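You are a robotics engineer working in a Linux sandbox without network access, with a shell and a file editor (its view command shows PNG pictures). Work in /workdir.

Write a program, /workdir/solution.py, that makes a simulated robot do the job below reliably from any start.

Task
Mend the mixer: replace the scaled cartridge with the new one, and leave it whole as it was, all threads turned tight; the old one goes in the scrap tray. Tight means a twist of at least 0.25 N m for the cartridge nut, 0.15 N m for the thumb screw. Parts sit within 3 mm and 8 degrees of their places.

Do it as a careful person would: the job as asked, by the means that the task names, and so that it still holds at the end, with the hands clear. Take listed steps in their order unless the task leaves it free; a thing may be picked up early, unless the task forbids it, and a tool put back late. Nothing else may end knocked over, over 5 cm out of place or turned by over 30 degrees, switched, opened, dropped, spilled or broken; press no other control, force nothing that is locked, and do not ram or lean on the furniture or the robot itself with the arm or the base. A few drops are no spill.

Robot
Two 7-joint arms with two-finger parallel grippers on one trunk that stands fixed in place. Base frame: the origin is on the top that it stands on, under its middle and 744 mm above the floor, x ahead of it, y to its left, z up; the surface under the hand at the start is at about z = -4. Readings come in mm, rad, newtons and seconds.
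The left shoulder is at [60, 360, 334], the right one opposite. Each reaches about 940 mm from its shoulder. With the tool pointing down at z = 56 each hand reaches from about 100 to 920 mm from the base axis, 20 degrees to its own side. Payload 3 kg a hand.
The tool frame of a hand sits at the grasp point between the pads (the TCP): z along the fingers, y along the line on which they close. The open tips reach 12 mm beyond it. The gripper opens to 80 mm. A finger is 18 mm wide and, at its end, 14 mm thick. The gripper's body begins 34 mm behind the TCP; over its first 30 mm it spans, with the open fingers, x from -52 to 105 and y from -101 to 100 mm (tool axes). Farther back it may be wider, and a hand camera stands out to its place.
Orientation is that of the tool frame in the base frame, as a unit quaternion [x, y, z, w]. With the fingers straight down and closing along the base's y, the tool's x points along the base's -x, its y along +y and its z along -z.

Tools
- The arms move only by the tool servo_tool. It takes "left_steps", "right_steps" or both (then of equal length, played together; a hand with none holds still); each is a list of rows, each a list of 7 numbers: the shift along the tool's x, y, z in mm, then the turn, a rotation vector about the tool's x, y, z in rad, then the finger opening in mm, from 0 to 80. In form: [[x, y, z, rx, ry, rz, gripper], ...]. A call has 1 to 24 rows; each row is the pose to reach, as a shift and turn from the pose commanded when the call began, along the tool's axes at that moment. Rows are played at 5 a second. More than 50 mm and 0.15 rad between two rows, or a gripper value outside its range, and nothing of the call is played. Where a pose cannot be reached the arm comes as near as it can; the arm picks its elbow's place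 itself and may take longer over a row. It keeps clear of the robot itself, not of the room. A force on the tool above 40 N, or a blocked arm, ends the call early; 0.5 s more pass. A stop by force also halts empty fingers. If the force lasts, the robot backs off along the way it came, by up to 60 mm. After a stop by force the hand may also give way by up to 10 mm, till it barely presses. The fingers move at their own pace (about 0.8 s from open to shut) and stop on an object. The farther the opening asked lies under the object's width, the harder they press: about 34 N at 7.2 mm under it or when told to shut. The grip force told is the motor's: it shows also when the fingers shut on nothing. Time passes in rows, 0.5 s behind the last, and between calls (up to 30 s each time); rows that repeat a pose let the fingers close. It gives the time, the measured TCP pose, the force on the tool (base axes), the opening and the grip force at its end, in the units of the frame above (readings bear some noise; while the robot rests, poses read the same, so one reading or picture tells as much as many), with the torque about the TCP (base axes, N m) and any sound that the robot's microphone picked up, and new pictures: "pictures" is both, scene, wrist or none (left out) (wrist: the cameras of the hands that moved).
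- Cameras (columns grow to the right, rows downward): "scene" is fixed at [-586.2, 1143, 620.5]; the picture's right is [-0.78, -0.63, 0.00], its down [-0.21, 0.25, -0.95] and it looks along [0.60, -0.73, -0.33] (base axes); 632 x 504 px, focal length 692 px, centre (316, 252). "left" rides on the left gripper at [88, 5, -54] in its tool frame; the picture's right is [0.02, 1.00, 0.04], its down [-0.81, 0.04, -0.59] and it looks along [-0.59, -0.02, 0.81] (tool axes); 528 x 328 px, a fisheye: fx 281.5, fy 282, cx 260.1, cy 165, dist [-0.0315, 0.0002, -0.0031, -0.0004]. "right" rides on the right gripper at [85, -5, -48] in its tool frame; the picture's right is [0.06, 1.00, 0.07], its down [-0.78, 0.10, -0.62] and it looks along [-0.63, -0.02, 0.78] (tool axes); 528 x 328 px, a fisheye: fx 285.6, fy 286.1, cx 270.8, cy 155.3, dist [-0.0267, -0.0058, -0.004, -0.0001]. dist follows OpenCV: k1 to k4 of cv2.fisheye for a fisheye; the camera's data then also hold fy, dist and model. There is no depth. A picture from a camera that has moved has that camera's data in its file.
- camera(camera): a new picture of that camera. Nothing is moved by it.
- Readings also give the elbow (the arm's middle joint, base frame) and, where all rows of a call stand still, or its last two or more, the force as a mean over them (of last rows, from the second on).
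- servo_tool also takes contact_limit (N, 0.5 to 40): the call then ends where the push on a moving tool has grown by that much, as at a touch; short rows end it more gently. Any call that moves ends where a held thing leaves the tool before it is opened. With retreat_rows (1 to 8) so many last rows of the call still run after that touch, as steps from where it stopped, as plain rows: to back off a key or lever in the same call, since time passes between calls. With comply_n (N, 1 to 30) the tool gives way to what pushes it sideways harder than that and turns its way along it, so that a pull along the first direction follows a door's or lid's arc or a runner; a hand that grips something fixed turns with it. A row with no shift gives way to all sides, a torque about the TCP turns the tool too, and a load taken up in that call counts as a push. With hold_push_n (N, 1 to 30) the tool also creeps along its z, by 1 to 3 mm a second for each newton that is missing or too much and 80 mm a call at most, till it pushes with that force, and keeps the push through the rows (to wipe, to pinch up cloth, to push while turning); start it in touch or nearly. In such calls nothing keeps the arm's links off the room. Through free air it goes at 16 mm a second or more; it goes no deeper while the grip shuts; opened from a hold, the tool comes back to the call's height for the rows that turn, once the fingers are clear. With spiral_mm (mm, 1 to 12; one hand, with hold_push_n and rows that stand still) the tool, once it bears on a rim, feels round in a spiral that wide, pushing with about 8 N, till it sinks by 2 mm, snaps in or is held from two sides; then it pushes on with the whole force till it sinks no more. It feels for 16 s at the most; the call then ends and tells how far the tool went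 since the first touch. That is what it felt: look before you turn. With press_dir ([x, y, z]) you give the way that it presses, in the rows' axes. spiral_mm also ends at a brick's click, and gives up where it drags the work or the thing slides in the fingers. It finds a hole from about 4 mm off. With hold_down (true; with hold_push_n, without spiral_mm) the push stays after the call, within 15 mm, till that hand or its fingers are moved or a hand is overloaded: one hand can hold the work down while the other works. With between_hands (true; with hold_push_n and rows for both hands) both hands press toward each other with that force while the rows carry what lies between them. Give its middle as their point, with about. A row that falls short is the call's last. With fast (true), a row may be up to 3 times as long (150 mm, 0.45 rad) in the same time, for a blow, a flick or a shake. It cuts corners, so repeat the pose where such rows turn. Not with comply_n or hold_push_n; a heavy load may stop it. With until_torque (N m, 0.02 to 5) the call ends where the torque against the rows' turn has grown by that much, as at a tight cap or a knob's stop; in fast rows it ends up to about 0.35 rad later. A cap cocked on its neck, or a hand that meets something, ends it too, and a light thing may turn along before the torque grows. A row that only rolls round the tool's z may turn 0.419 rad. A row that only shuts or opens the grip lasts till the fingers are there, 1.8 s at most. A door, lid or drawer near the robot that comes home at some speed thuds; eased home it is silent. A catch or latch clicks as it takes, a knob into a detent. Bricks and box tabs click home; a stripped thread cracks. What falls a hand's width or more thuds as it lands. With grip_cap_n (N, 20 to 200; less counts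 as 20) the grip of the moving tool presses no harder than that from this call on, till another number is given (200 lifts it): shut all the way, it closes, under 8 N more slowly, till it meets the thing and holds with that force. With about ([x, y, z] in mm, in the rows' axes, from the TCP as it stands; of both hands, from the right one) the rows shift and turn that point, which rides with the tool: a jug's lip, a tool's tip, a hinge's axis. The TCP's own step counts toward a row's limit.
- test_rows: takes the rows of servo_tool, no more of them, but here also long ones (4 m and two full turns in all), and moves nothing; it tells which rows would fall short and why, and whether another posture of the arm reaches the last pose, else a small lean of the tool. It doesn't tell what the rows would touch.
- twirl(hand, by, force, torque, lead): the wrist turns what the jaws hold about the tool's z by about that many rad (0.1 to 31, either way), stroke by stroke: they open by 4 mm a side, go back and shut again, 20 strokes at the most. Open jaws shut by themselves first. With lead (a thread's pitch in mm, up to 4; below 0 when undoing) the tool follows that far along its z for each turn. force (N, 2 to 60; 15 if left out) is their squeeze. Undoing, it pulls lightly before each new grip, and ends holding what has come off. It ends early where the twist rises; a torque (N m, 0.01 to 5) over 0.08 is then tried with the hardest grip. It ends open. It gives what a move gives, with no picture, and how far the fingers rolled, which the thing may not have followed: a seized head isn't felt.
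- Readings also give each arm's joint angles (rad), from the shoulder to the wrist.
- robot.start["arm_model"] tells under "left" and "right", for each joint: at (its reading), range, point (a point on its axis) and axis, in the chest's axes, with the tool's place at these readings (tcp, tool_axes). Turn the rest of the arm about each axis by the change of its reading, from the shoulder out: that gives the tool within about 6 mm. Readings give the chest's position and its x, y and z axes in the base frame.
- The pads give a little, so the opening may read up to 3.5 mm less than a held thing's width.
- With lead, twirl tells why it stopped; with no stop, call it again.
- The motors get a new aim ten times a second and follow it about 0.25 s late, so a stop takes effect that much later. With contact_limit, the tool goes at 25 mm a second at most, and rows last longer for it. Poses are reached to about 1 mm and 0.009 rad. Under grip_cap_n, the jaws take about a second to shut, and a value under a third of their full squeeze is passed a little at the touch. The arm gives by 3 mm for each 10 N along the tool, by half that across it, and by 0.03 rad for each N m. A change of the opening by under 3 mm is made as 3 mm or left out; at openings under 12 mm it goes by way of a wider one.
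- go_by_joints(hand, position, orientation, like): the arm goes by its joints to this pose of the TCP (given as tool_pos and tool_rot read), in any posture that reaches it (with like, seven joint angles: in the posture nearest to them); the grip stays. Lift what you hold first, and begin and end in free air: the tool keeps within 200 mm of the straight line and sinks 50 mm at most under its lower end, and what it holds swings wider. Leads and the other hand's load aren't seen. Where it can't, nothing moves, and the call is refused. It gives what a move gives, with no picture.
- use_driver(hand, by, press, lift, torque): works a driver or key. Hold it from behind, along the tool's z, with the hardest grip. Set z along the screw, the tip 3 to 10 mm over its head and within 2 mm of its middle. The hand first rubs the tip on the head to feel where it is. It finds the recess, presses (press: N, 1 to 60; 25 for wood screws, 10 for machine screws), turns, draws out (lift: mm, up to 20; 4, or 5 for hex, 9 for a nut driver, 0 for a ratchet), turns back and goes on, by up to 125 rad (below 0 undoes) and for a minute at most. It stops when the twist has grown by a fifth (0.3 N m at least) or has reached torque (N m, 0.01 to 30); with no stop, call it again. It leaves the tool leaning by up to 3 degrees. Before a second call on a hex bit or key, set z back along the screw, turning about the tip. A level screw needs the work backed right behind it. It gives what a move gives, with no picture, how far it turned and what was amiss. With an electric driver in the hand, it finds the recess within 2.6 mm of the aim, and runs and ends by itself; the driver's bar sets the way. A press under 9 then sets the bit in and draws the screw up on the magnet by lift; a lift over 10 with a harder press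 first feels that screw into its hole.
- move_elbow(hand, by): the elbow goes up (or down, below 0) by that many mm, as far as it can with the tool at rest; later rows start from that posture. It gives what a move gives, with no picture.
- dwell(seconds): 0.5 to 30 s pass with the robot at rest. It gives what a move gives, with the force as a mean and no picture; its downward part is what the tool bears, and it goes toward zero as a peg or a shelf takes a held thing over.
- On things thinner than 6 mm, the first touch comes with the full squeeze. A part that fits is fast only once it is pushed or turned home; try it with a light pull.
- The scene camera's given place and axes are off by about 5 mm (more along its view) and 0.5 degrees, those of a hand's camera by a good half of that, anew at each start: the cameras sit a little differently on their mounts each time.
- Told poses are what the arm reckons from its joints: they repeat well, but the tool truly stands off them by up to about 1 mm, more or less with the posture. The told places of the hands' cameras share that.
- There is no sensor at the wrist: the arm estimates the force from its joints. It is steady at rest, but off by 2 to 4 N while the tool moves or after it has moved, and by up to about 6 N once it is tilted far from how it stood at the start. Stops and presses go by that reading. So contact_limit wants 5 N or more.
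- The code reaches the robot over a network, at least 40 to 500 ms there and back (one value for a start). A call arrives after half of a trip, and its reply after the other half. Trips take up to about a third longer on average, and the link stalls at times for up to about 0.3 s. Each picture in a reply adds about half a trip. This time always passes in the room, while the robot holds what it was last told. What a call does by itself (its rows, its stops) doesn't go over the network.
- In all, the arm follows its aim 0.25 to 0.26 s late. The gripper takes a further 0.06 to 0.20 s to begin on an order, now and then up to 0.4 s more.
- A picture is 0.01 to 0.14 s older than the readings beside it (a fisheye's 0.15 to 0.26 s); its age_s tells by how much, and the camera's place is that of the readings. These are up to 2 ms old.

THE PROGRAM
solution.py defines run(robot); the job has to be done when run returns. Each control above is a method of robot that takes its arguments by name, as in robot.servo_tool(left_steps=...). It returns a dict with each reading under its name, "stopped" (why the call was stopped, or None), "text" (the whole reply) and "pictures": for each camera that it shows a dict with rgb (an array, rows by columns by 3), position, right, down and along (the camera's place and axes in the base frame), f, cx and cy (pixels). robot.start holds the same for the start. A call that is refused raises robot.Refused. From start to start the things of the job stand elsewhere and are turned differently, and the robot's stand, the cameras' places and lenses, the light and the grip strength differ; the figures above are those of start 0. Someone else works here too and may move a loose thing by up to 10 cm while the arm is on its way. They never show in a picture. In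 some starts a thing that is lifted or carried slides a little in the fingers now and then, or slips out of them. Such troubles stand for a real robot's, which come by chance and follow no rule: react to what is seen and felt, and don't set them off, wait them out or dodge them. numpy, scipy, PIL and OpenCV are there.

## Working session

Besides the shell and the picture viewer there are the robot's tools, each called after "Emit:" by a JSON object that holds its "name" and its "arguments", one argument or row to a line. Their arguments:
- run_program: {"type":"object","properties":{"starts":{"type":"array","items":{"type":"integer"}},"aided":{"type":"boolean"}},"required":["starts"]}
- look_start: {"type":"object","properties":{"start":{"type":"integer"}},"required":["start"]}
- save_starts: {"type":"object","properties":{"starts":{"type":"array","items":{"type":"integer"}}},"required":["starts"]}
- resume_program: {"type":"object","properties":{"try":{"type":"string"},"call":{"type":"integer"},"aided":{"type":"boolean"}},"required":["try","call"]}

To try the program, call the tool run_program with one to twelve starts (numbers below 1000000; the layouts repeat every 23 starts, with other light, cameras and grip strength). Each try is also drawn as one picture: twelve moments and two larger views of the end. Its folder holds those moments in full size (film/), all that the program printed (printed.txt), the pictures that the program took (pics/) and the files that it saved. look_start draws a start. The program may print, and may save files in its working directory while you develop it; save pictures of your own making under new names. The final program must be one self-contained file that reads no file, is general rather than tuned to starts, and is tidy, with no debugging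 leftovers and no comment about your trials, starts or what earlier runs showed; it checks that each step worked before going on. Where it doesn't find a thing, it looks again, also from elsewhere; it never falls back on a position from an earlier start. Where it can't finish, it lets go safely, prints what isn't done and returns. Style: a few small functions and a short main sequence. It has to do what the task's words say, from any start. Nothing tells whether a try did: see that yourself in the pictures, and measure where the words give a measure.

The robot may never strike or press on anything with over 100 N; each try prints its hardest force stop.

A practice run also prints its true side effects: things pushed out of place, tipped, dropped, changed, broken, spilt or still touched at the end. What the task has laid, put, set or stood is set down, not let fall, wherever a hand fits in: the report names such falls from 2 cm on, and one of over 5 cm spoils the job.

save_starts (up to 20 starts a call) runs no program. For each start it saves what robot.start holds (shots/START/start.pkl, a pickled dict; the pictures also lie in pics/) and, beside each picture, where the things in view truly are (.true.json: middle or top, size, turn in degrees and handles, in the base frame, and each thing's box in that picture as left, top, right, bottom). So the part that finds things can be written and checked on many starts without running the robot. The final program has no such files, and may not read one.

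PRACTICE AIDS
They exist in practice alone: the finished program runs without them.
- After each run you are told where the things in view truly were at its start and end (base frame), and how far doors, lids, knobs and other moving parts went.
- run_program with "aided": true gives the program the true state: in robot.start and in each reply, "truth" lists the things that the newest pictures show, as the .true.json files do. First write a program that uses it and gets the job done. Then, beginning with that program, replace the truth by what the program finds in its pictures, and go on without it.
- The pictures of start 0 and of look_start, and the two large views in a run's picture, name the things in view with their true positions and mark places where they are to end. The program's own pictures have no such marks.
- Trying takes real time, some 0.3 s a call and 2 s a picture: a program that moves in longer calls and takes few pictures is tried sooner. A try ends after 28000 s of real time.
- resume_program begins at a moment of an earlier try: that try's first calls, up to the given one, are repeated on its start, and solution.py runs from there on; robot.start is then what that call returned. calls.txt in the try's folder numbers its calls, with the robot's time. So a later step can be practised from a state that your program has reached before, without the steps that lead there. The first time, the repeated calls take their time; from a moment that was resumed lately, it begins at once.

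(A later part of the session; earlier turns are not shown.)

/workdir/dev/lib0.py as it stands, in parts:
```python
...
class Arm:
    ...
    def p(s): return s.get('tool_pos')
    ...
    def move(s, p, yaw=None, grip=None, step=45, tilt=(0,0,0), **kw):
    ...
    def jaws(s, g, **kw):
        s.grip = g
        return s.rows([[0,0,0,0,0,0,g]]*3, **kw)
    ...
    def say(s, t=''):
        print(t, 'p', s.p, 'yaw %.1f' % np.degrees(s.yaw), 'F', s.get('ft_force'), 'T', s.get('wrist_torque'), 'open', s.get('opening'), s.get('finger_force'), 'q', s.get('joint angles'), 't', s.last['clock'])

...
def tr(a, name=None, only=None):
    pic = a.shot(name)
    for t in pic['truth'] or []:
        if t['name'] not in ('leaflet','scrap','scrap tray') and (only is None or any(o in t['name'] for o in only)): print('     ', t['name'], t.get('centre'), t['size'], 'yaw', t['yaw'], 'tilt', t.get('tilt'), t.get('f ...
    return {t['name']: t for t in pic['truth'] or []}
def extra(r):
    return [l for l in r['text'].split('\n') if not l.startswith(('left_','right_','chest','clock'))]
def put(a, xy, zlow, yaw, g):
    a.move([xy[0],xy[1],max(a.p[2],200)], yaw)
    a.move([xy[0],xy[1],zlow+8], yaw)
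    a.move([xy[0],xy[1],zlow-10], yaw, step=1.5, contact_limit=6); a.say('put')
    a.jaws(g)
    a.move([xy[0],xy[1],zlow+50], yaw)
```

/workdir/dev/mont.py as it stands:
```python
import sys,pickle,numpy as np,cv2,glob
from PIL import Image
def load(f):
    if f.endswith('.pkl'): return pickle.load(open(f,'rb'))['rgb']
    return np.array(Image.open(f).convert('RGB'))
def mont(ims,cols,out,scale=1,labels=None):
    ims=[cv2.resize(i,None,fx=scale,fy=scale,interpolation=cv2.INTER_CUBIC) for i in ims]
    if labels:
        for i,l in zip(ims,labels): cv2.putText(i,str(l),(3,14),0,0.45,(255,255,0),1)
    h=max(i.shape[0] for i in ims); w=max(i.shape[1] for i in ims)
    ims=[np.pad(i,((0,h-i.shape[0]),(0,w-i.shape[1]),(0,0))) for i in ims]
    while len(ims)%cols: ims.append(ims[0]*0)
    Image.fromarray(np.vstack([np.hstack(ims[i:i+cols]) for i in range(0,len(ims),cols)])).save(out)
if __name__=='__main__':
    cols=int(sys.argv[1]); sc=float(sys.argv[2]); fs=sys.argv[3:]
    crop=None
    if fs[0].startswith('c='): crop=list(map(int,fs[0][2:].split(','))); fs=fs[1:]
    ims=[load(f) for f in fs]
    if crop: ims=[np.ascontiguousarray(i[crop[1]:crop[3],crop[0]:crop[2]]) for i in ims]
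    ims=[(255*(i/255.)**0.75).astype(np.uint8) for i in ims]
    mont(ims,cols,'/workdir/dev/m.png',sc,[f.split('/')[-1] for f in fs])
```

```bash
cd /workdir; cut -c1-150 runs/008_start10/printed.txt; tail -1 runs/008_start10/calls.txt;  python3 dev/mont.py 2 1.5 runs/008_start10/{a2,b2,b3,b5,c0,c1}.pkl
```

```text
 p [190.6  -2.1 176.6] yaw 260.2 F [-0.3  0.5 -1. ] T [-0.01 -0.02  0.14] open 21.3 30.1 q [ 1.129 -0.213  0.098  2.775  0.044  0.581 -3.355] t 141.4
      thumb screw [191.0, -2.0, 163.0] [23.0, 23.0, 27.0] yaw -146.0 tilt 2 [149.0, 177.0] 
      thumb screw [191.0, -2.0, 161.0] [23.0, 23.0, 27.0] yaw -146.0 tilt 0 [147.0, 174.0] 
      thumb screw [191.0, -2.0, 161.0] [23.0, 23.0, 27.0] yaw -146.0 tilt 0 [147.0, 174.0] 
      thumb screw [191.0, -2.0, 161.0] [23.0, 23.0, 27.0] yaw -146.0 tilt 0 [147.0, 174.0] 
 p [191.2  -1.7 148.1] yaw -0.0 F [-0.7  0.5  2.2] T [-0.16  0.03  0.16] open 43.3 30.1 q [ 0.424 -0.178  0.852  2.777  0.297  0.499  1.007] t 156.2
      mixer handle [156.0, -1.0, 147.0] [44.0, 113.0, 21.0] yaw -91.0 tilt 2 [134.0, 159.0] 
      thumb screw [191.0, -2.0, 161.0] [23.0, 23.0, 27.0] yaw -146.0 tilt 0 [147.0, 174.0] 
 p [190.7  -2.2 151.4] yaw -0.0 F [-1.1  1.5 -3.8] T [-0.17 -0.08  0.11] open 43.3 29.7 q [ 0.424 -0.194  0.857  2.775  0.288  0.518  1.019] t 157.8
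      mixer handle [155.0, -1.0, 150.0] [44.0, 113.0, 21.0] yaw -91.0 tilt 2 [137.0, 162.0] 
      thumb screw [191.0, -2.0, 161.0] [23.0, 23.0, 27.0] yaw -146.0 tilt 0 [147.0, 174.0] 
 p [190.6  -1.5 155.8] yaw 0.0 F [-1.5 -0.5 -2.7] T [-0.08 -0.11  0.06] open 43.3 29.9 q [ 0.44  -0.211  0.845  2.777  0.314  0.524  0.998] t 159.3
      mixer handle [155.0, -1.0, 154.0] [44.0, 113.0, 21.0] yaw -91.0 tilt 2 [142.0, 166.0] 
      thumb screw [191.0, -2.0, 165.0] [23.0, 23.0, 27.0] yaw -145.0 tilt 2 [151.0, 179.0] 
 p [191.2  -2.1 159.7] yaw 0.0 F [-1.1 -0.9 -2.6] T [0.08 0.04 0.17] open 43.3 29.9 q [ 0.449 -0.227  0.834  2.775  0.328  0.543  0.988] t 160.8
      mixer handle [156.0, -1.0, 159.0] [44.0, 113.0, 21.0] yaw -91.0 tilt 2 [146.0, 171.0] 
      thumb screw [191.0, -2.0, 169.0] [23.0, 23.0, 27.0] yaw -145.0 tilt 2 [155.0, 183.0] 
 p [191.4  -1.8 170.8] yaw 0.0 F [-2.2  0.9 -3.6] T [-0.07 -0.22  0.04] open 43.3 29.6 q [ 0.464 -0.264  0.815  2.761  0.347  0.6    0.97 ] t 162.7
      mixer handle [156.0, -1.0, 170.0] [44.0, 113.0, 21.0] yaw -91.0 tilt 2 [158.0, 182.0] 
      thumb screw [191.0, -2.0, 180.0] [23.0, 23.0, 27.0] yaw -145.0 tilt 2 [166.0, 194.0] 
      new cartridge [172.0, 165.0, 41.0] [36.0, 36.0, 90.0] yaw 127.0 tilt 0 [-4.0, 85.0] 
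      mixer handle [155.0, -1.0, 199.0] [44.0, 113.0, 21.0] yaw -91.0 tilt 2 [186.0, 211.0] 
      tap shroud [191.0, -2.0, 123.0] [49.0, 49.0, 25.0] yaw -91.0 tilt 0 [110.0, 135.0] 
      thumb screw [190.0, -2.0, 209.0] [23.0, 23.0, 27.0] yaw -145.0 tilt 2 [195.0, 223.0] 
      screw rest [244.0, 284.0, 6.0] [52.0, 52.0, 21.0] yaw -92.0 tilt 0 [-4.0, 17.0] 
  stopped: stopped in row 11 (right hand): the force on the tool changed by as much as was asked; the commanded pose now 
put p [400.9 -99.7   7.6] yaw 0.0 F [ 0.1 -0.1  0.2] T [-0.03  0.09  0.15] open 43.3 30.2 q [ 0.354  0.459  0.19   2.545 -0.539  0.168  1.056] t 172.5
      mixer handle [365.0, -100.0, 6.0] [44.0, 113.0, 21.0] yaw -91.0 tilt 0 [-4.0, 17.0] 
      thumb screw [401.0, -101.0, 16.0] [23.0, 23.0, 27.0] yaw -145.0 tilt 0 [2.0, 29.0] 
      mixer handle [365.0, -100.0, 6.0] [44.0, 113.0, 21.0] yaw -91.0 tilt 0 [-4.0, 17.0] 
      thumb screw [401.0, -101.0, 16.0] [23.0, 23.0, 27.0] yaw -145.0 tilt 0 [2.0, 29.0] 
      new cartridge [172.0, 165.0, 41.0] [36.0, 36.0, 90.0] yaw 127.0 tilt 0 [-4.0, 85.0] 
      limiter ring [191.0, -2.0, 126.0] [34.0, 34.0, 9.0] yaw -91.0 tilt 0 [122.0, 131.0] 
      mixer handle [365.0, -100.0, 6.0] [44.0, 113.0, 21.0] yaw -91.0 tilt 0 [-4.0, 17.0] 
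      tap shroud [191.0, -2.0, 123.0] [49.0, 49.0, 25.0] yaw -91.0 tilt 0 [110.0, 135.0] 
      thumb screw [401.0, -101.0, 16.0] [23.0, 23.0, 27.0] yaw -145.0 tilt 0 [2.0, 29.0] 
      scaled cartridge [191.0, -2.0, 107.0] [36.0, 36.0, 90.0] yaw -91.0 tilt 0 [62.0, 152.0] 
      screw rest [244.0, 284.0, 6.0] [52.0, 52.0, 21.0] yaw -92.0 tilt 0 [-4.0, 17.0] 
 p [190.7  -2.3 124.6] yaw 90.2 F [-2.6  0.3 -1.6] T [-0.16 -0.25  0.37] open 48.6 30.3 q [-0.183 -0.387  1.557  2.735  0.798  0.562 -0.918] t 189.1
 p [190.7  -2.  126.9] yaw 89.7 F [-0.8 -0.1 -1. ] T [ 0.   -0.04  0.09] open 48.6 30.4 q [-0.162 -0.401  1.543  2.737  0.801  0.565 -0.904] t 190.0
      tap shroud [191.0, -2.0, 125.0] [49.0, 49.0, 25.0] yaw -92.0 tilt 1 [112.0, 138.0] 
 p [191.1  -2.  130.3] yaw 90.3 F [-1.2 -1.4 -1.8] T [ 0.15 -0.02  0.09] open 48.6 29.9 q [-0.143 -0.401  1.513  2.735  0.792  0.583 -0.915] t 191.5
      tap shroud [191.0, -2.0, 129.0] [49.0, 49.0, 25.0] yaw -91.0 tilt 0 [116.0, 141.0] 
 p [191.3  -1.7 135. ] yaw 89.7 F [ 0.3 -0.8 -1.4] T [0.08 0.12 0.07] open 48.6 30.3 q [-0.108 -0.422  1.482  2.735  0.796  0.597 -0.902] t 193.1
      tap shroud [191.0, -2.0, 133.0] [49.0, 49.0, 25.0] yaw -92.0 tilt 1 [121.0, 146.0] 
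 p [190.7  -1.9 144.9] yaw 89.8 F [-0.6 -0.2 -0.9] T [-0.02  0.02  0.05] open 49.0 29.9 q [-0.051 -0.445  1.41   2.733  0.791  0.644 -0.904] t 195.0
      tap shroud [191.0, -2.0, 143.0] [49.0, 49.0, 25.0] yaw -92.0 tilt 0 [131.0, 156.0] 
 p [191.   -2.3 170.6] yaw 90.2 F [-1.3  0.7 -0.9] T [-0.09 -0.18 -0.01] open 49.0 29.7 q [ 0.063 -0.52   1.272  2.726  0.78   0.745 -0.911] t 197.9
      tap shroud [191.0, -2.0, 169.0] [49.0, 49.0, 25.0] yaw -91.0 tilt 0 [156.0, 182.0] 
      new cartridge [172.0, 165.0, 41.0] [36.0, 36.0, 90.0] yaw 127.0 tilt 0 [-4.0, 85.0] 
      limiter ring [191.0, -2.0, 126.0] [34.0, 34.0, 9.0] yaw -91.0 tilt 0 [122.0, 131.0] 
      mixer handle [365.0, -100.0, 6.0] [44.0, 113.0, 21.0] yaw -91.0 tilt 0 [-4.0, 17.0] 
      cartridge nut [191.0, -2.0, 112.0] [40.0, 40.0, 20.0] yaw -91.0 tilt 0 [102.0, 122.0] 
      tap shroud [191.0, -2.0, 169.0] [49.0, 49.0, 25.0] yaw -91.0 tilt 0 [156.0, 181.0] 
      thumb screw [401.0, -101.0, 16.0] [23.0, 23.0, 27.0] yaw -145.0 tilt 0 [2.0, 29.0] 
      scaled cartridge [191.0, -2.0, 107.0] [36.0, 36.0, 90.0] yaw -91.0 tilt 0 [62.0, 152.0] 
      screw rest [244.0, 284.0, 6.0] [52.0, 52.0, 21.0] yaw -92.0 tilt 0 [-4.0, 17.0] 
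62 198.5 s camera
```

View /workdir/dev/m.png

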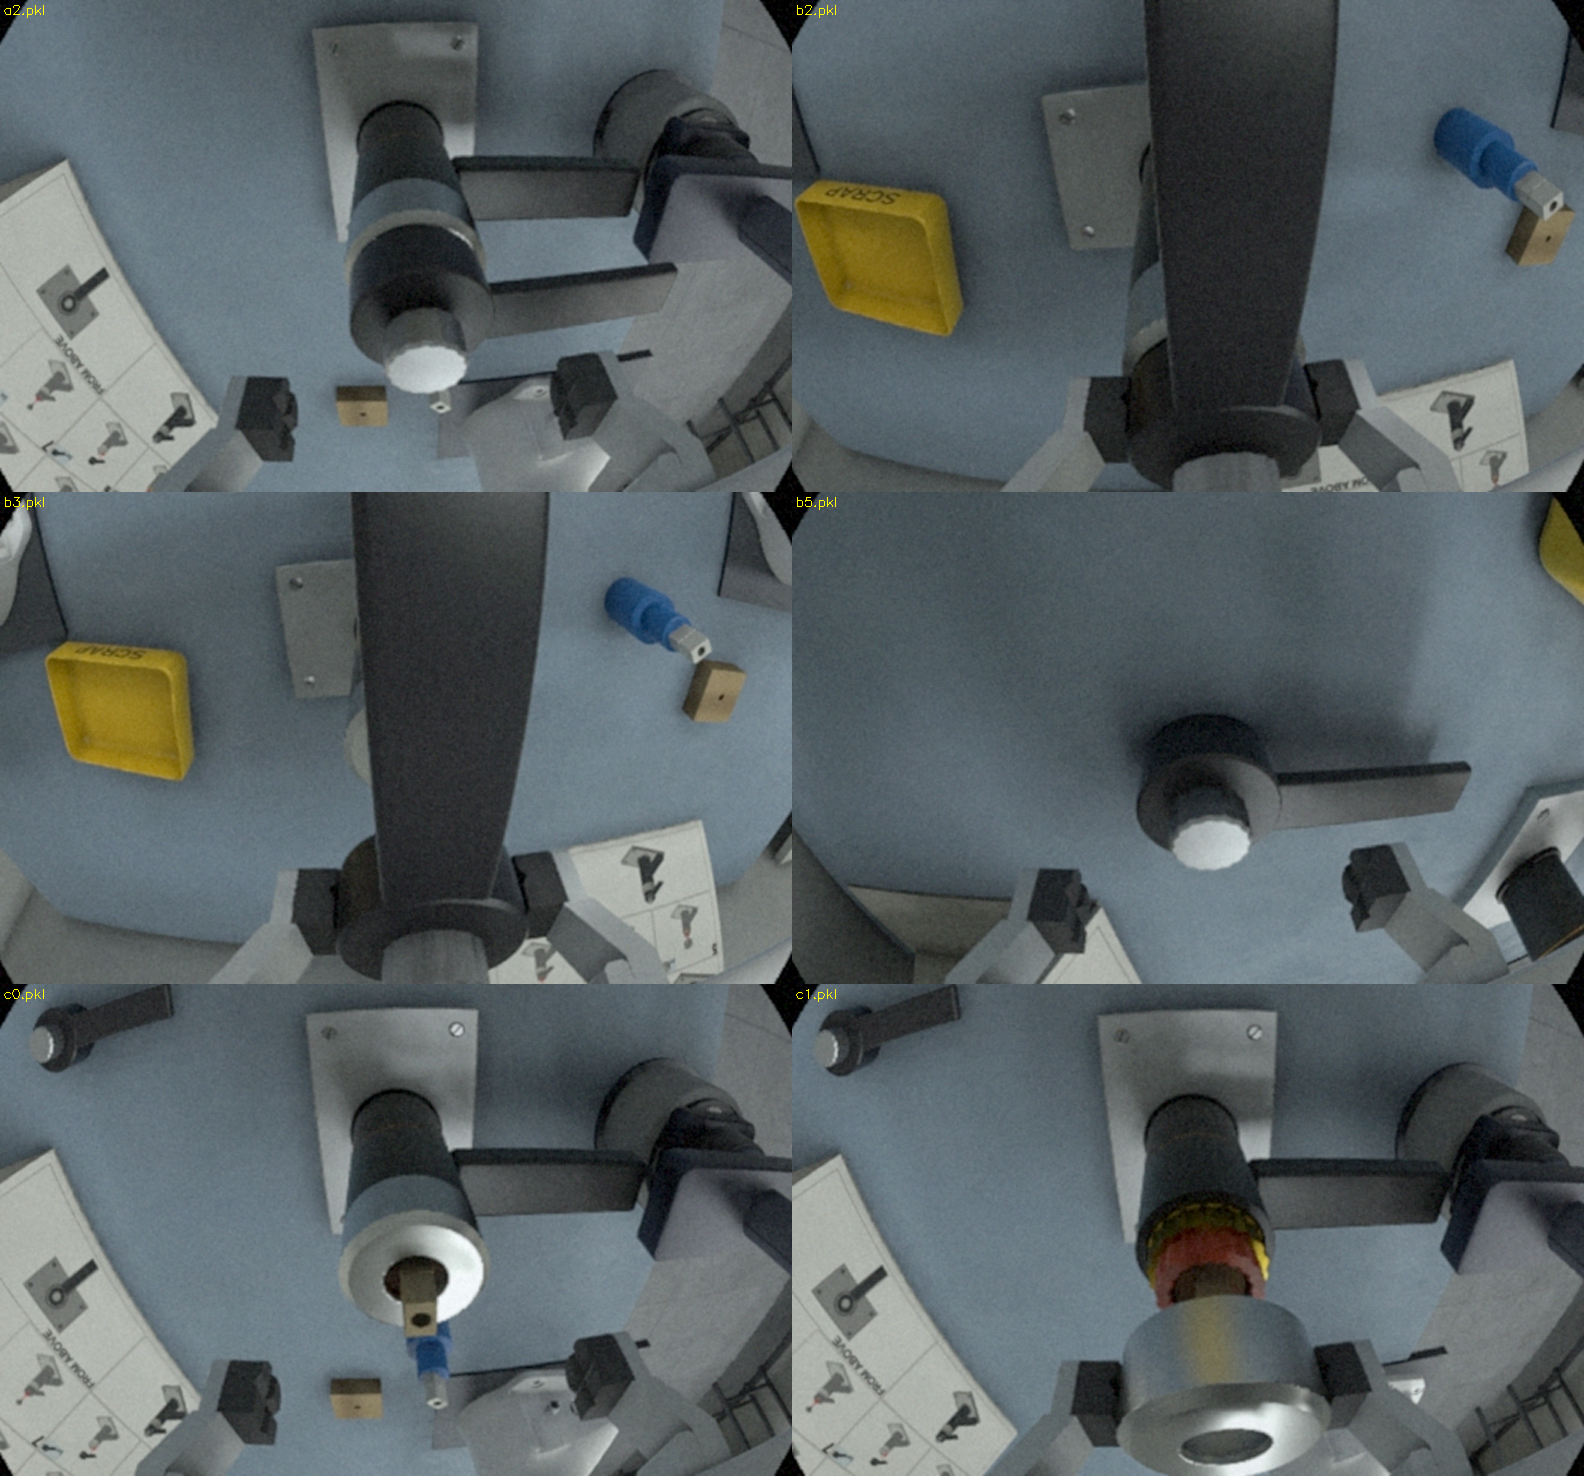

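```bash
cd /workdir; cat > dev/e3.py <<'E'
def run(robot):
    a = Arm(robot, 'right')
    a.move([191,-2,200], 1.57)
    put(a,[400,-180],10,1.57,80); tr(a,'a0',['shroud'])
    a.move([400,-180,200]); a.move([191,-2,200], 1.57); a.move([191,-2,165], 1.57); tr(a,'a1',['ring'])
    a.move([191,-2,165], 3.14); tr(a,'a2',['ring']); a.move([191,-2,165], 0); tr(a,'a3',['ring']); a.move([191,-2,165], 1.57, grip=55)
    a.move([191,-2,137], 1.57); a.jaws(38); a.move([191,-2,125], step=1, contact_limit=5); a.say('touch')
    a.move([191,-2,a.p[2]+2], 1.57); a.jaws(0); a.say()
    for z in (137,140,145,170):
        a.move([191,-2,z], 1.57, step=3); a.say(); T=tr(a,None,['ring'])
    tr(a,'a4',['ring'])
    a.move([191,-2,200], 1.57)
    put(a,[400,-260],6,1.57,60); tr(a,'a5',['ring'])
    a.move([400,-260,200]); a.move([191,-2,200], 1.57); a.move([191,-2,165], 1.57); tr(a,'b0',['nut'])
    a.move([191,-2,125], 1.57); a.move([191,-2,125], 1.57); a.say()
    for k in range(6):
        a.last = robot.twirl(hand='right', by=-6.28, force=40, lead=-1.5)
        print(a.last['stopped'], extra(a.last)); a.say()
        tr(a, None, ['nut','scaled'])
        if a.last['stopped']: break
E
cat dev/lib0.py dev/e3.py > solution.py
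```

```text
(no output)
```

Emit:
{"name": "resume_program", "arguments": {
  "try": "runs/008_start10",
  "call": 62,
  "aided": true
}}

```text
start 10: the program ran to its end; ended at 507 s after 55 calls; force stops 0; side effects: none; picture: runs/009_start10/film.png
truly, at the start (base frame, mm): new cartridge middle [172.0, 165.0, 41.0], turned 127.0 degrees; mixer handle middle [156.0, -1.0, 146.0], turned -91.0 degrees; tap shroud middle [191.0, -2.0, 123.0], turned -91.0 degrees; thumb screw middle [191.0, -2.0, 158.0], turned -139.0 degrees; scrap top [227.0, -224.0, 0.0], turned -105.0 degrees; leaflet middle [532.0, 179.0, 121.0], turned -87.0 degrees
truly, at the end (base frame, mm): new cartridge middle [172.0, 165.0, 41.0], turned 127.0 degrees; limiter ring middle [401.0, -259.0, 0.0], turned -90.0 degrees; mixer handle middle [365.0, -100.0, 6.0], turned -91.0 degrees; cartridge nut middle [191.0, -2.0, 117.0], turned -13.0 degrees; tap shroud middle [401.0, -180.0, 8.0], turned -91.0 degrees; thumb screw middle [401.0, -101.0, 16.0], turned -145.0 degrees; scaled cartridge middle [191.0, -2.0, 107.0], turned -91.0 degrees; scrap top [227.0, -224.0, 0.0], turned -105.0 degrees; scrap tray middle [227.0, -224.0, 10.0], turned -105.0 degrees; screw rest middle [244.0, 284.0, 6.0], turned -92.0 degrees; leaflet middle [532.0, 179.0, 121.0], turned -87.0 degrees
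2.0] [40.0, 40.0, 20.0] yaw -91.0 tilt 0 [102.0, 122.0] 
 p [191.3  -1.8 125.6] yaw 89.8 F [ 0.  -0.4 -0.4] T [0.02 0.01 0.15] open 60.4 0.0 q [-0.192 -0.569  1.59   2.709  1.005  0.688 -1.045] t 262.5
None ['fingers rolled: -6.283', 'strokes: 4']
 p [190.5  -1.7 127.7] yaw 90.9 F [-0.9  1.2 -1.2] T [-0.13  0.04  0.22] open 59.7 0.1 q [ 0.091 -0.133  1.196  2.78   0.286  0.428 -0.564] t 298.7
      cartridge nut [191.0, -2.0, 113.0] [40.0, 40.0, 20.0] yaw -101.0 tilt 0 [103.0, 123.0] 
      scaled cartridge [191.0, -2.0, 107.0] [36.0, 36.0, 90.0] yaw -91.0 tilt 0 [62.0, 152.0] 
None ['fingers rolled: -6.283', 'strokes: 4']
 p [190.5  -2.8 128.7] yaw 91.5 F [-0.7 -0.2  0.7] T [ 0.02 -0.01  0.09] open 58.5 0.1 q [ 0.4   -0.091  0.86   2.789  0.133  0.415 -0.459] t 335.8
      cartridge nut [191.0, -2.0, 115.0] [40.0, 40.0, 20.0] yaw -100.0 tilt 0 [105.0, 125.0] 
      scaled cartridge [191.0, -2.0, 107.0] [36.0, 36.0, 90.0] yaw -91.0 tilt 0 [62.0, 152.0] 
None ['fingers rolled: -6.283', 'strokes: 4']
 p [190.4  -2.2 130.4] yaw 91.5 F [-0.4 -0.8  0.4] T [ 0.06 -0.02  0.18] open 58.5 0.0 q [ 0.531 -0.087  0.723  2.791  0.087  0.415 -0.422] t 373.5
      cartridge nut [191.0, -2.0, 116.0] [40.0, 40.0, 20.0] yaw -100.0 tilt 0 [107.0, 126.0] 
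      scaled cartridge [191.0, -2.0, 107.0] [36.0, 36.0, 90.0] yaw -91.0 tilt 0 [62.0, 152.0] 
None ['fingers rolled: -6.266', 'strokes: 4']
 p [190.4  -2.6 131.8] yaw 90.0 F [-1.1  0.1 -0.4] T [-0.14 -0.15  0.16] open 58.9 0.0 q [ 0.592 -0.093  0.661  2.798  0.065  0.408 -0.379] t 418.3
      cartridge nut [191.0, -2.0, 117.0] [40.0, 40.0, 20.0] yaw -109.0 tilt 0 [108.0, 127.0] 
      scaled cartridge [191.0, -2.0, 107.0] [36.0, 36.0, 90.0] yaw -91.0 tilt 0 [62.0, 152.0] 
None ['fingers rolled: -6.283', 'strokes: 5']
 p [190.1  -2.7 134.1] yaw 87.7 F [-0.8 -0.2  0.2] T [-0.15 -0.02  0.04] open 59.3 0.1 q [ 0.628 -0.101  0.627  2.798  0.075  0.415 -0.347] t 462.9
      cartridge nut [191.0, -2.0, 117.0] [40.0, 40.0, 20.0] yaw -108.0 tilt 0 [108.0, 127.0] 
      scaled cartridge [191.0, -2.0, 107.0] [36.0, 36.0, 90.0] yaw -91.0 tilt 0 [62.0, 152.0] 
None ['fingers rolled: -6.283', 'strokes: 6']
 p [190.3  -1.6 135.4] yaw 206.2 F [-1.  -0.2 -0.5] T [ 0.07 -0.07  0.13] open 58.5 0.1 q [ 0.827 -0.091  0.415  2.793  0.016  0.426 -2.374] t 506.6
      cartridge nut [191.0, -2.0, 117.0] [40.0, 40.0, 20.0] yaw -13.0 tilt 0 [108.0, 127.0] 
      scaled cartridge [191.0, -2.0, 107.0] [36.0, 36.0, 90.0] yaw -91.0 tilt 0 [62.0, 152.0]
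```

```bash
cd /workdir; R=runs/009_start10; cut -c1-150 $R/printed.txt | head -22; tail -1 $R/calls.txt;  python3 dev/mont.py 3 2.2 c=140,50,420,328 $R/{a0,a1,a2,a4,a5,b0}.pkl
```

```text
  stopped: stopped in row 9 (right hand): the force on the tool changed by as much as was asked; the commanded pose now l
put p [ 400.8 -180.3   10. ] yaw 89.8 F [ 0.2 -0.1  0.1] T [ 0.04 -0.01  0.08] open 49.0 30.0 q [-0.11   0.45   0.386  2.615 -1.023  0.199 -0.312] t 2
      tap shroud [401.0, -180.0, 8.0] [49.0, 49.0, 25.0] yaw -91.0 tilt 0 [-4.0, 21.0] 
      limiter ring [191.0, -2.0, 126.0] [34.0, 34.0, 9.0] yaw -91.0 tilt 0 [122.0, 131.0] 
      limiter ring [191.0, -2.0, 126.0] [34.0, 34.0, 9.0] yaw -91.0 tilt 0 [122.0, 131.0] 
      limiter ring [191.0, -2.0, 126.0] [34.0, 34.0, 9.0] yaw -91.0 tilt 0 [122.0, 131.0] 
  stopped: stopped in row 6 (right hand): the force on the tool changed by as much as was asked; the commanded pose now l
touch p [191.4  -1.9 134. ] yaw 90.0 F [-1.2  0.6  1.3] T [ 0.06 -0.15  0.09] open 38.0 0.0 q [-0.138 -0.497  1.518  2.723  0.897  0.651 -0.979] t 232
 p [190.3  -1.9 136.1] yaw 89.5 F [ 0.4 -0.1  1.4] T [-0.02  0.16  0.13] open 33.4 29.6 q [-0.126 -0.499  1.503  2.723  0.897  0.665 -0.972] t 235.2
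 p [191.2  -1.9 136.9] yaw 90.2 F [0.1 1.2 0.4] T [-0.18  0.19  0.16] open 33.4 30.1 q [-0.12  -0.504  1.499  2.723  0.894  0.661 -0.977] t 236.1
      limiter ring [191.0, -2.0, 127.0] [34.0, 34.0, 9.0] yaw -90.0 tilt 1 [123.0, 132.0] 
 p [191.2  -1.9 140.5] yaw 90.0 F [-0.7  1.1 -1.1] T [-0.06 -0.02  0.1 ] open 33.4 30.1 q [-0.106 -0.511  1.478  2.719  0.883  0.682 -0.97 ] t 237.6
      limiter ring [191.0, -2.0, 131.0] [34.0, 34.0, 9.0] yaw -90.0 tilt 0 [126.0, 136.0] 
 p [191.   -2.  144.9] yaw 90.0 F [ 1.   0.6 -1.3] T [-0.13  0.02  0.01] open 33.4 30.3 q [-0.084 -0.522  1.452  2.719  0.876  0.7   -0.967] t 239.2
      limiter ring [191.0, -2.0, 135.0] [34.0, 34.0, 9.0] yaw -90.0 tilt 0 [130.0, 140.0] 
 p [191.1  -2.2 170. ] yaw 90.2 F [-0.7  0.   0. ] T [-0.09  0.    0.03] open 33.4 30.2 q [ 0.023 -0.581  1.318  2.721  0.855  0.784 -0.96 ] t 242.1
      limiter ring [191.0, -2.0, 160.0] [34.0, 34.0, 9.0] yaw -90.0 tilt 0 [156.0, 165.0] 
      limiter ring [191.0, -2.0, 160.0] [34.0, 34.0, 9.0] yaw -90.0 tilt 0 [155.0, 165.0] 
  stopped: stopped in row 5 (right hand): the force on the tool changed by as much as was asked; the commanded pose now l
put p [ 400.2 -259.    10. ] yaw 90.1 F [-0.7  0.  -0.8] T [0.   0.05 0.12] open 33.4 29.3 q [-0.215  0.405  0.267  2.693 -1.077  0.115 -0.468] t 250.
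      limiter ring [401.0, -259.0, 0.0] [34.0, 34.0, 9.0] yaw -90.0 tilt 0 [-4.0, 5.0] 
      cartridge nut [191.0, -2.0, 112.0] [40.0, 40.0, 20.0] yaw -91.0 tilt 0 [102.0, 122.0] 
117 506.9 s camera
```

View /workdir/dev/m.png

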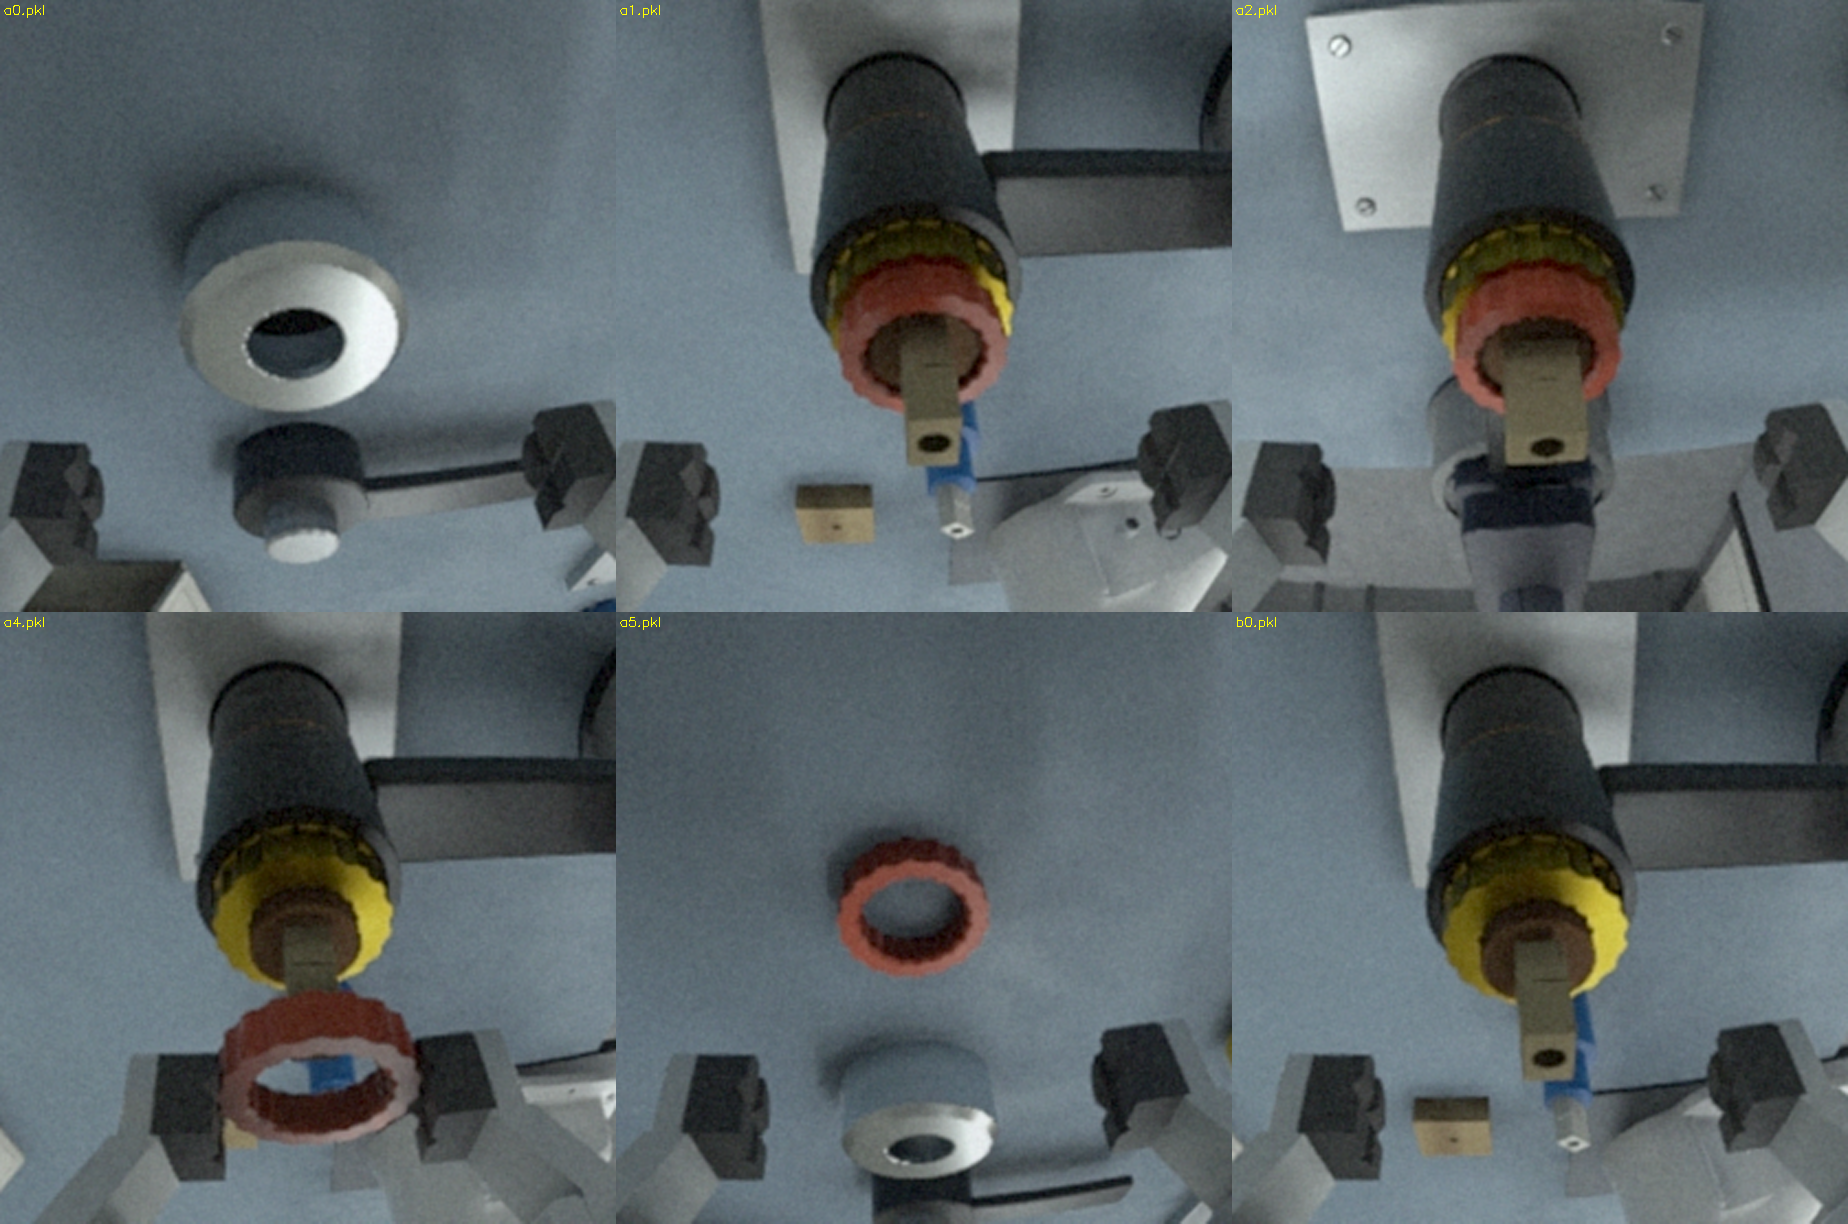

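```bash
cd /workdir; cat > dev/e3.py <<'E'
def run(robot):
    a = Arm(robot, 'right'); l = Arm(robot,'left')
    a.move([191,-2,131], 1.57); a.move([191,-2,131], 1.57); a.jaws(0, grip_cap_n=40); a.say()
    for z in (133,136,140,145,175):
        a.move([191,-2,z], 1.57, step=3); a.say(); T=tr(a,None,['nut'])
    tr(a,'a0',['nut'])
    put(a,[400,0],14,1.57,65); tr(a,'a1',['nut'])
    a.move([400,0,200]); a.move([191,-2,200], 1.57); a.move([191,-2,165], 1.57); tr(a,'a2',['scaled'])
    a.move([191,-2,146], 1.57, grip=40); a.jaws(0); a.say()
    for z in (148,151,155,160,170,185,215):
        a.move([191,-2,z], 1.57, step=3); a.say(); T=tr(a,None,['scaled'])
    tr(a,'a3',['scaled'])
    a.move([191,-2,260], 1.57)
    put(a,[320,0],80,1.57,65); tr(a,'a4',['scaled'])
    for k,y in enumerate((3.14,4.4)):
        a.move([320,0,110],y,grip=80); tr(a,'b%d'%k,['scaled'])
    a.move([320,0,200],1.57)
    a.move([191,60,190],1.57,tilt=(0,0.45,0)); tr(a,'c0',['zz'])
    a.move([191,40,160],1.57,tilt=(0,0.45,0)); tr(a,'c1',['zz'])
    a.move([191,-2,150],1.57); tr(a,'c2',['zz'])
    a.move([191,-2,220],1.57)
E
cat dev/lib0.py dev/e3.py > solution.py
```

```text
(no output)
```

Emit:
{"name": "resume_program", "arguments": {
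  "try": "runs/009_start10",
  "call": 117,
  "aided": true
}}

```text
start 10: the program ran to its end; ended at 559 s after 60 calls; force stops 4, the hardest at 45 N; side effects: mt old was dropped, not set down; picture: runs/010_start10/film.png
truly, at the start (base frame, mm): new cartridge middle [172.0, 165.0, 41.0], turned 127.0 degrees; mixer handle middle [156.0, -1.0, 146.0], turned -91.0 degrees; tap shroud middle [191.0, -2.0, 123.0], turned -91.0 degrees; thumb screw middle [191.0, -2.0, 158.0], turned -139.0 degrees; scrap top [227.0, -224.0, 0.0], turned -105.0 degrees; leaflet middle [532.0, 179.0, 121.0], turned -87.0 degrees
truly, at the end (base frame, mm): new cartridge middle [172.0, 165.0, 41.0], turned 127.0 degrees; limiter ring middle [401.0, -260.0, 0.0], turned -90.0 degrees; mixer handle middle [365.0, -100.0, 6.0], turned -91.0 degrees; cartridge nut middle [249.0, 2.0, 12.0], turned 143.0 degrees; tap shroud middle [401.0, -180.0, 8.0], turned -91.0 degrees; thumb screw middle [401.0, -101.0, 16.0], turned -145.0 degrees; scaled cartridge middle [344.0, 26.0, 14.0], turned -81.0 degrees; scrap top [227.0, -224.0, 0.0], turned -105.0 degrees; scrap tray middle [227.0, -224.0, 10.0], turned -105.0 degrees; screw rest middle [244.0, 284.0, 6.0], turned -92.0 degrees; leaflet middle [544.0, 183.0, 121.0], turned -85.0 degrees
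.0, 40.0, 20.0] yaw 143.0 tilt 158 [-7.0, 32.0] 
      scaled cartridge [344.0, 26.0, 14.0] [36.0, 36.0, 90.0] yaw -81.0 tilt 90 [-8.0, 35.0] 
 p [190.6  -2.  146.1] yaw 89.8 F [-1.3  0.1  0.8] T [-0.04 -0.03  0.19] open 0.0 23.1 q [ 0.576 -0.148  0.686  2.782  0.206  0.485 -0.496] t 514.8
 p [192.   -2.  148.2] yaw 89.8 F [-1.3  0.4  0.9] T [0.03 0.04 0.19] open 0.0 22.9 q [ 0.578 -0.154  0.682  2.78   0.209  0.492 -0.501] t 515.9
      scaled cartridge [344.0, 26.0, 14.0] [36.0, 36.0, 90.0] yaw -81.0 tilt 90 [-8.0, 35.0] 
 p [190.7  -2.  150.3] yaw 89.8 F [-0.5 -0.1  1.1] T [0.08 0.04 0.1 ] open 0.0 23.5 q [ 0.583 -0.164  0.681  2.78   0.218  0.499 -0.504] t 517.2
      scaled cartridge [344.0, 26.0, 14.0] [36.0, 36.0, 90.0] yaw -81.0 tilt 90 [-8.0, 35.0] 
 p [191.   -2.  155.3] yaw 90.3 F [-1.7  0.3 -0.4] T [-0.1  -0.01  0.17] open 0.0 23.8 q [ 0.59  -0.183  0.679  2.78   0.225  0.515 -0.513] t 518.7
      scaled cartridge [344.0, 26.0, 14.0] [36.0, 36.0, 90.0] yaw -81.0 tilt 90 [-8.0, 35.0] 
 p [190.9  -1.8 160.1] yaw 90.2 F [-0.8  0.4 -0.4] T [-0.07 -0.09  0.13] open 0.0 23.7 q [ 0.597 -0.201  0.672  2.777  0.237  0.532 -0.522] t 520.2
      scaled cartridge [344.0, 26.0, 14.0] [36.0, 36.0, 90.0] yaw -81.0 tilt 90 [-8.0, 35.0] 
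 p [190.6  -2.3 169.7] yaw 89.8 F [0.  0.4 0.9] T [-0.03 -0.04  0.08] open 0.0 23.7 q [ 0.614 -0.239  0.658  2.779  0.272  0.562 -0.539] t 522.1
      scaled cartridge [344.0, 26.0, 14.0] [36.0, 36.0, 90.0] yaw -81.0 tilt 90 [-8.0, 35.0] 
 p [191.3  -2.  185.1] yaw 89.8 F [-0.9  0.2  0. ] T [-0.06 -0.08  0.15] open 0.0 23.8 q [ 0.628 -0.284  0.637  2.763  0.291  0.632 -0.56 ] t 524.4
      scaled cartridge [344.0, 26.0, 14.0] [36.0, 36.0, 90.0] yaw -81.0 tilt 90 [-8.0, 35.0] 
 p [191.7  -1.6 215.1] yaw 89.8 F [-0.8  1.9 -0.5] T [-0.26  0.   -0.03] open 0.0 22.9 q [ 0.649 -0.368  0.606  2.733  0.305  0.747 -0.574] t 527.5
      scaled cartridge [344.0, 26.0, 14.0] [36.0, 36.0, 90.0] yaw -81.0 tilt 90 [-8.0, 35.0] 
      scaled cartridge [344.0, 26.0, 14.0] [36.0, 36.0, 90.0] yaw -81.0 tilt 90 [-8.0, 35.0] 
put p [320.5   0.   69.7] yaw 90.0 F [-0.6 -1.2  1.3] T [0.14 0.11 0.25] open 0.0 23.2 q [ 0.522  0.286  0.365  2.562 -0.316  0.33  -0.398] t 536.9
      scaled cartridge [344.0, 26.0, 14.0] [36.0, 36.0, 90.0] yaw -81.0 tilt 90 [-8.0, 35.0] 
      scaled cartridge [344.0, 26.0, 14.0] [36.0, 36.0, 90.0] yaw -81.0 tilt 90 [-8.0, 35.0] 
      scaled cartridge [344.0, 26.0, 14.0] [36.0, 36.0, 90.0] yaw -81.0 tilt 90 [-8.0, 35.0]
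```

```bash
cd /workdir; R=runs/010_start10; cut -c1-120 $R/printed.txt | head -22; tail -1 $R/calls.txt;  python3 dev/mont.py 4 1.6 c=130,0,420,328 $R/{a1,a2,a3,a4,b0,b1,c0,c1}.pkl
```

```text
  stopped: stopped in row 5 (right hand): the force on the tool passed its limit at 42 N (the readings are from after th
  stopped: stopped in row 2 (right hand): the force on the tool passed its limit at 45 N (the readings are from after th
 p [190.8  -0.3 141.1] yaw 91.5 F [-2.   0.8  0.3] T [-0.11 -0.11  0.05] open 9.5 29.9 q [ 0.648 -0.115  0.606  2.78   0
 p [190.7  -0.2 141.1] yaw 90.5 F [-5.3 -2.2 23. ] T [-0.2  -0.07  0.31] open 9.5 30.3 q [ 0.646 -0.115  0.609  2.78   0
      cartridge nut [191.0, -2.0, 117.0] [40.0, 40.0, 20.0] yaw 65.0 tilt 0 [108.0, 127.0] 
  stopped: stopped in row 2 (right hand): the force on the tool passed its limit at 45 N (the readings are from after th
 p [190.6  -0.3 141.3] yaw 90.3 F [-1.1  1.2  1.9] T [-0.35 -0.1   0.09] open 9.5 30.1 q [ 0.644 -0.117  0.611  2.78   0
      cartridge nut [191.0, -2.0, 117.0] [40.0, 40.0, 20.0] yaw 65.0 tilt 0 [108.0, 127.0] 
 p [190.7  -0.8 141.3] yaw 90.0 F [-0.6  5.3  3.6] T [-0.03  0.14  0.23] open 9.5 29.7 q [ 0.646 -0.12   0.609  2.786  0
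      cartridge nut [191.0, -2.0, 117.0] [40.0, 40.0, 20.0] yaw 65.0 tilt 0 [108.0, 127.0] 
 p [190.9  -1.  141.3] yaw 89.8 F [-2.7  9.8 -4.7] T [0.11 0.07 0.05] open 9.5 29.5 q [ 0.648 -0.12   0.607  2.786  0.16
      cartridge nut [191.0, -2.0, 117.0] [40.0, 40.0, 20.0] yaw 65.0 tilt 0 [108.0, 127.0] 
 p [191.7  -3.4 176.9] yaw 90.0 F [-1.2  0.2 -0.7] T [-0.11  0.09  0.27] open 9.5 30.3 q [ 0.682 -0.246  0.576  2.765  0
      cartridge nut [192.0, -3.0, 147.0] [40.0, 40.0, 20.0] yaw 65.0 tilt 2 [136.0, 158.0] 
      cartridge nut [192.0, -3.0, 147.0] [40.0, 40.0, 20.0] yaw 65.0 tilt 2 [136.0, 158.0] 
  stopped: stopped in row 4 (right hand): the held thing left the tool; the commanded pose is now the measured one
  stopped: stopped in row 7 (right hand): the force on the tool changed by as much as was asked; the commanded pose now 
put p [4.002e+02 2.000e-01 1.450e+01] yaw 89.8 F [-0.6  0.6  0.4] T [-0.09  0.12  0.08] open 0.0 20.7 q [ 0.546  0.525  
      cartridge nut [249.0, 2.0, 12.0] [40.0, 40.0, 20.0] yaw 143.0 tilt 158 [-7.0, 32.0] 
      scaled cartridge [344.0, 26.0, 14.0] [36.0, 36.0, 90.0] yaw -81.0 tilt 90 [-8.0, 35.0] 
 p [190.6  -2.  146.1] yaw 89.8 F [-1.3  0.1  0.8] T [-0.04 -0.03  0.19] open 0.0 23.1 q [ 0.576 -0.148  0.686  2.782  0
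 p [192.   -2.  148.2] yaw 89.8 F [-1.3  0.4  0.9] T [0.03 0.04 0.19] open 0.0 22.9 q [ 0.578 -0.154  0.682  2.78   0.20
177 558.5 s servo_tool
```

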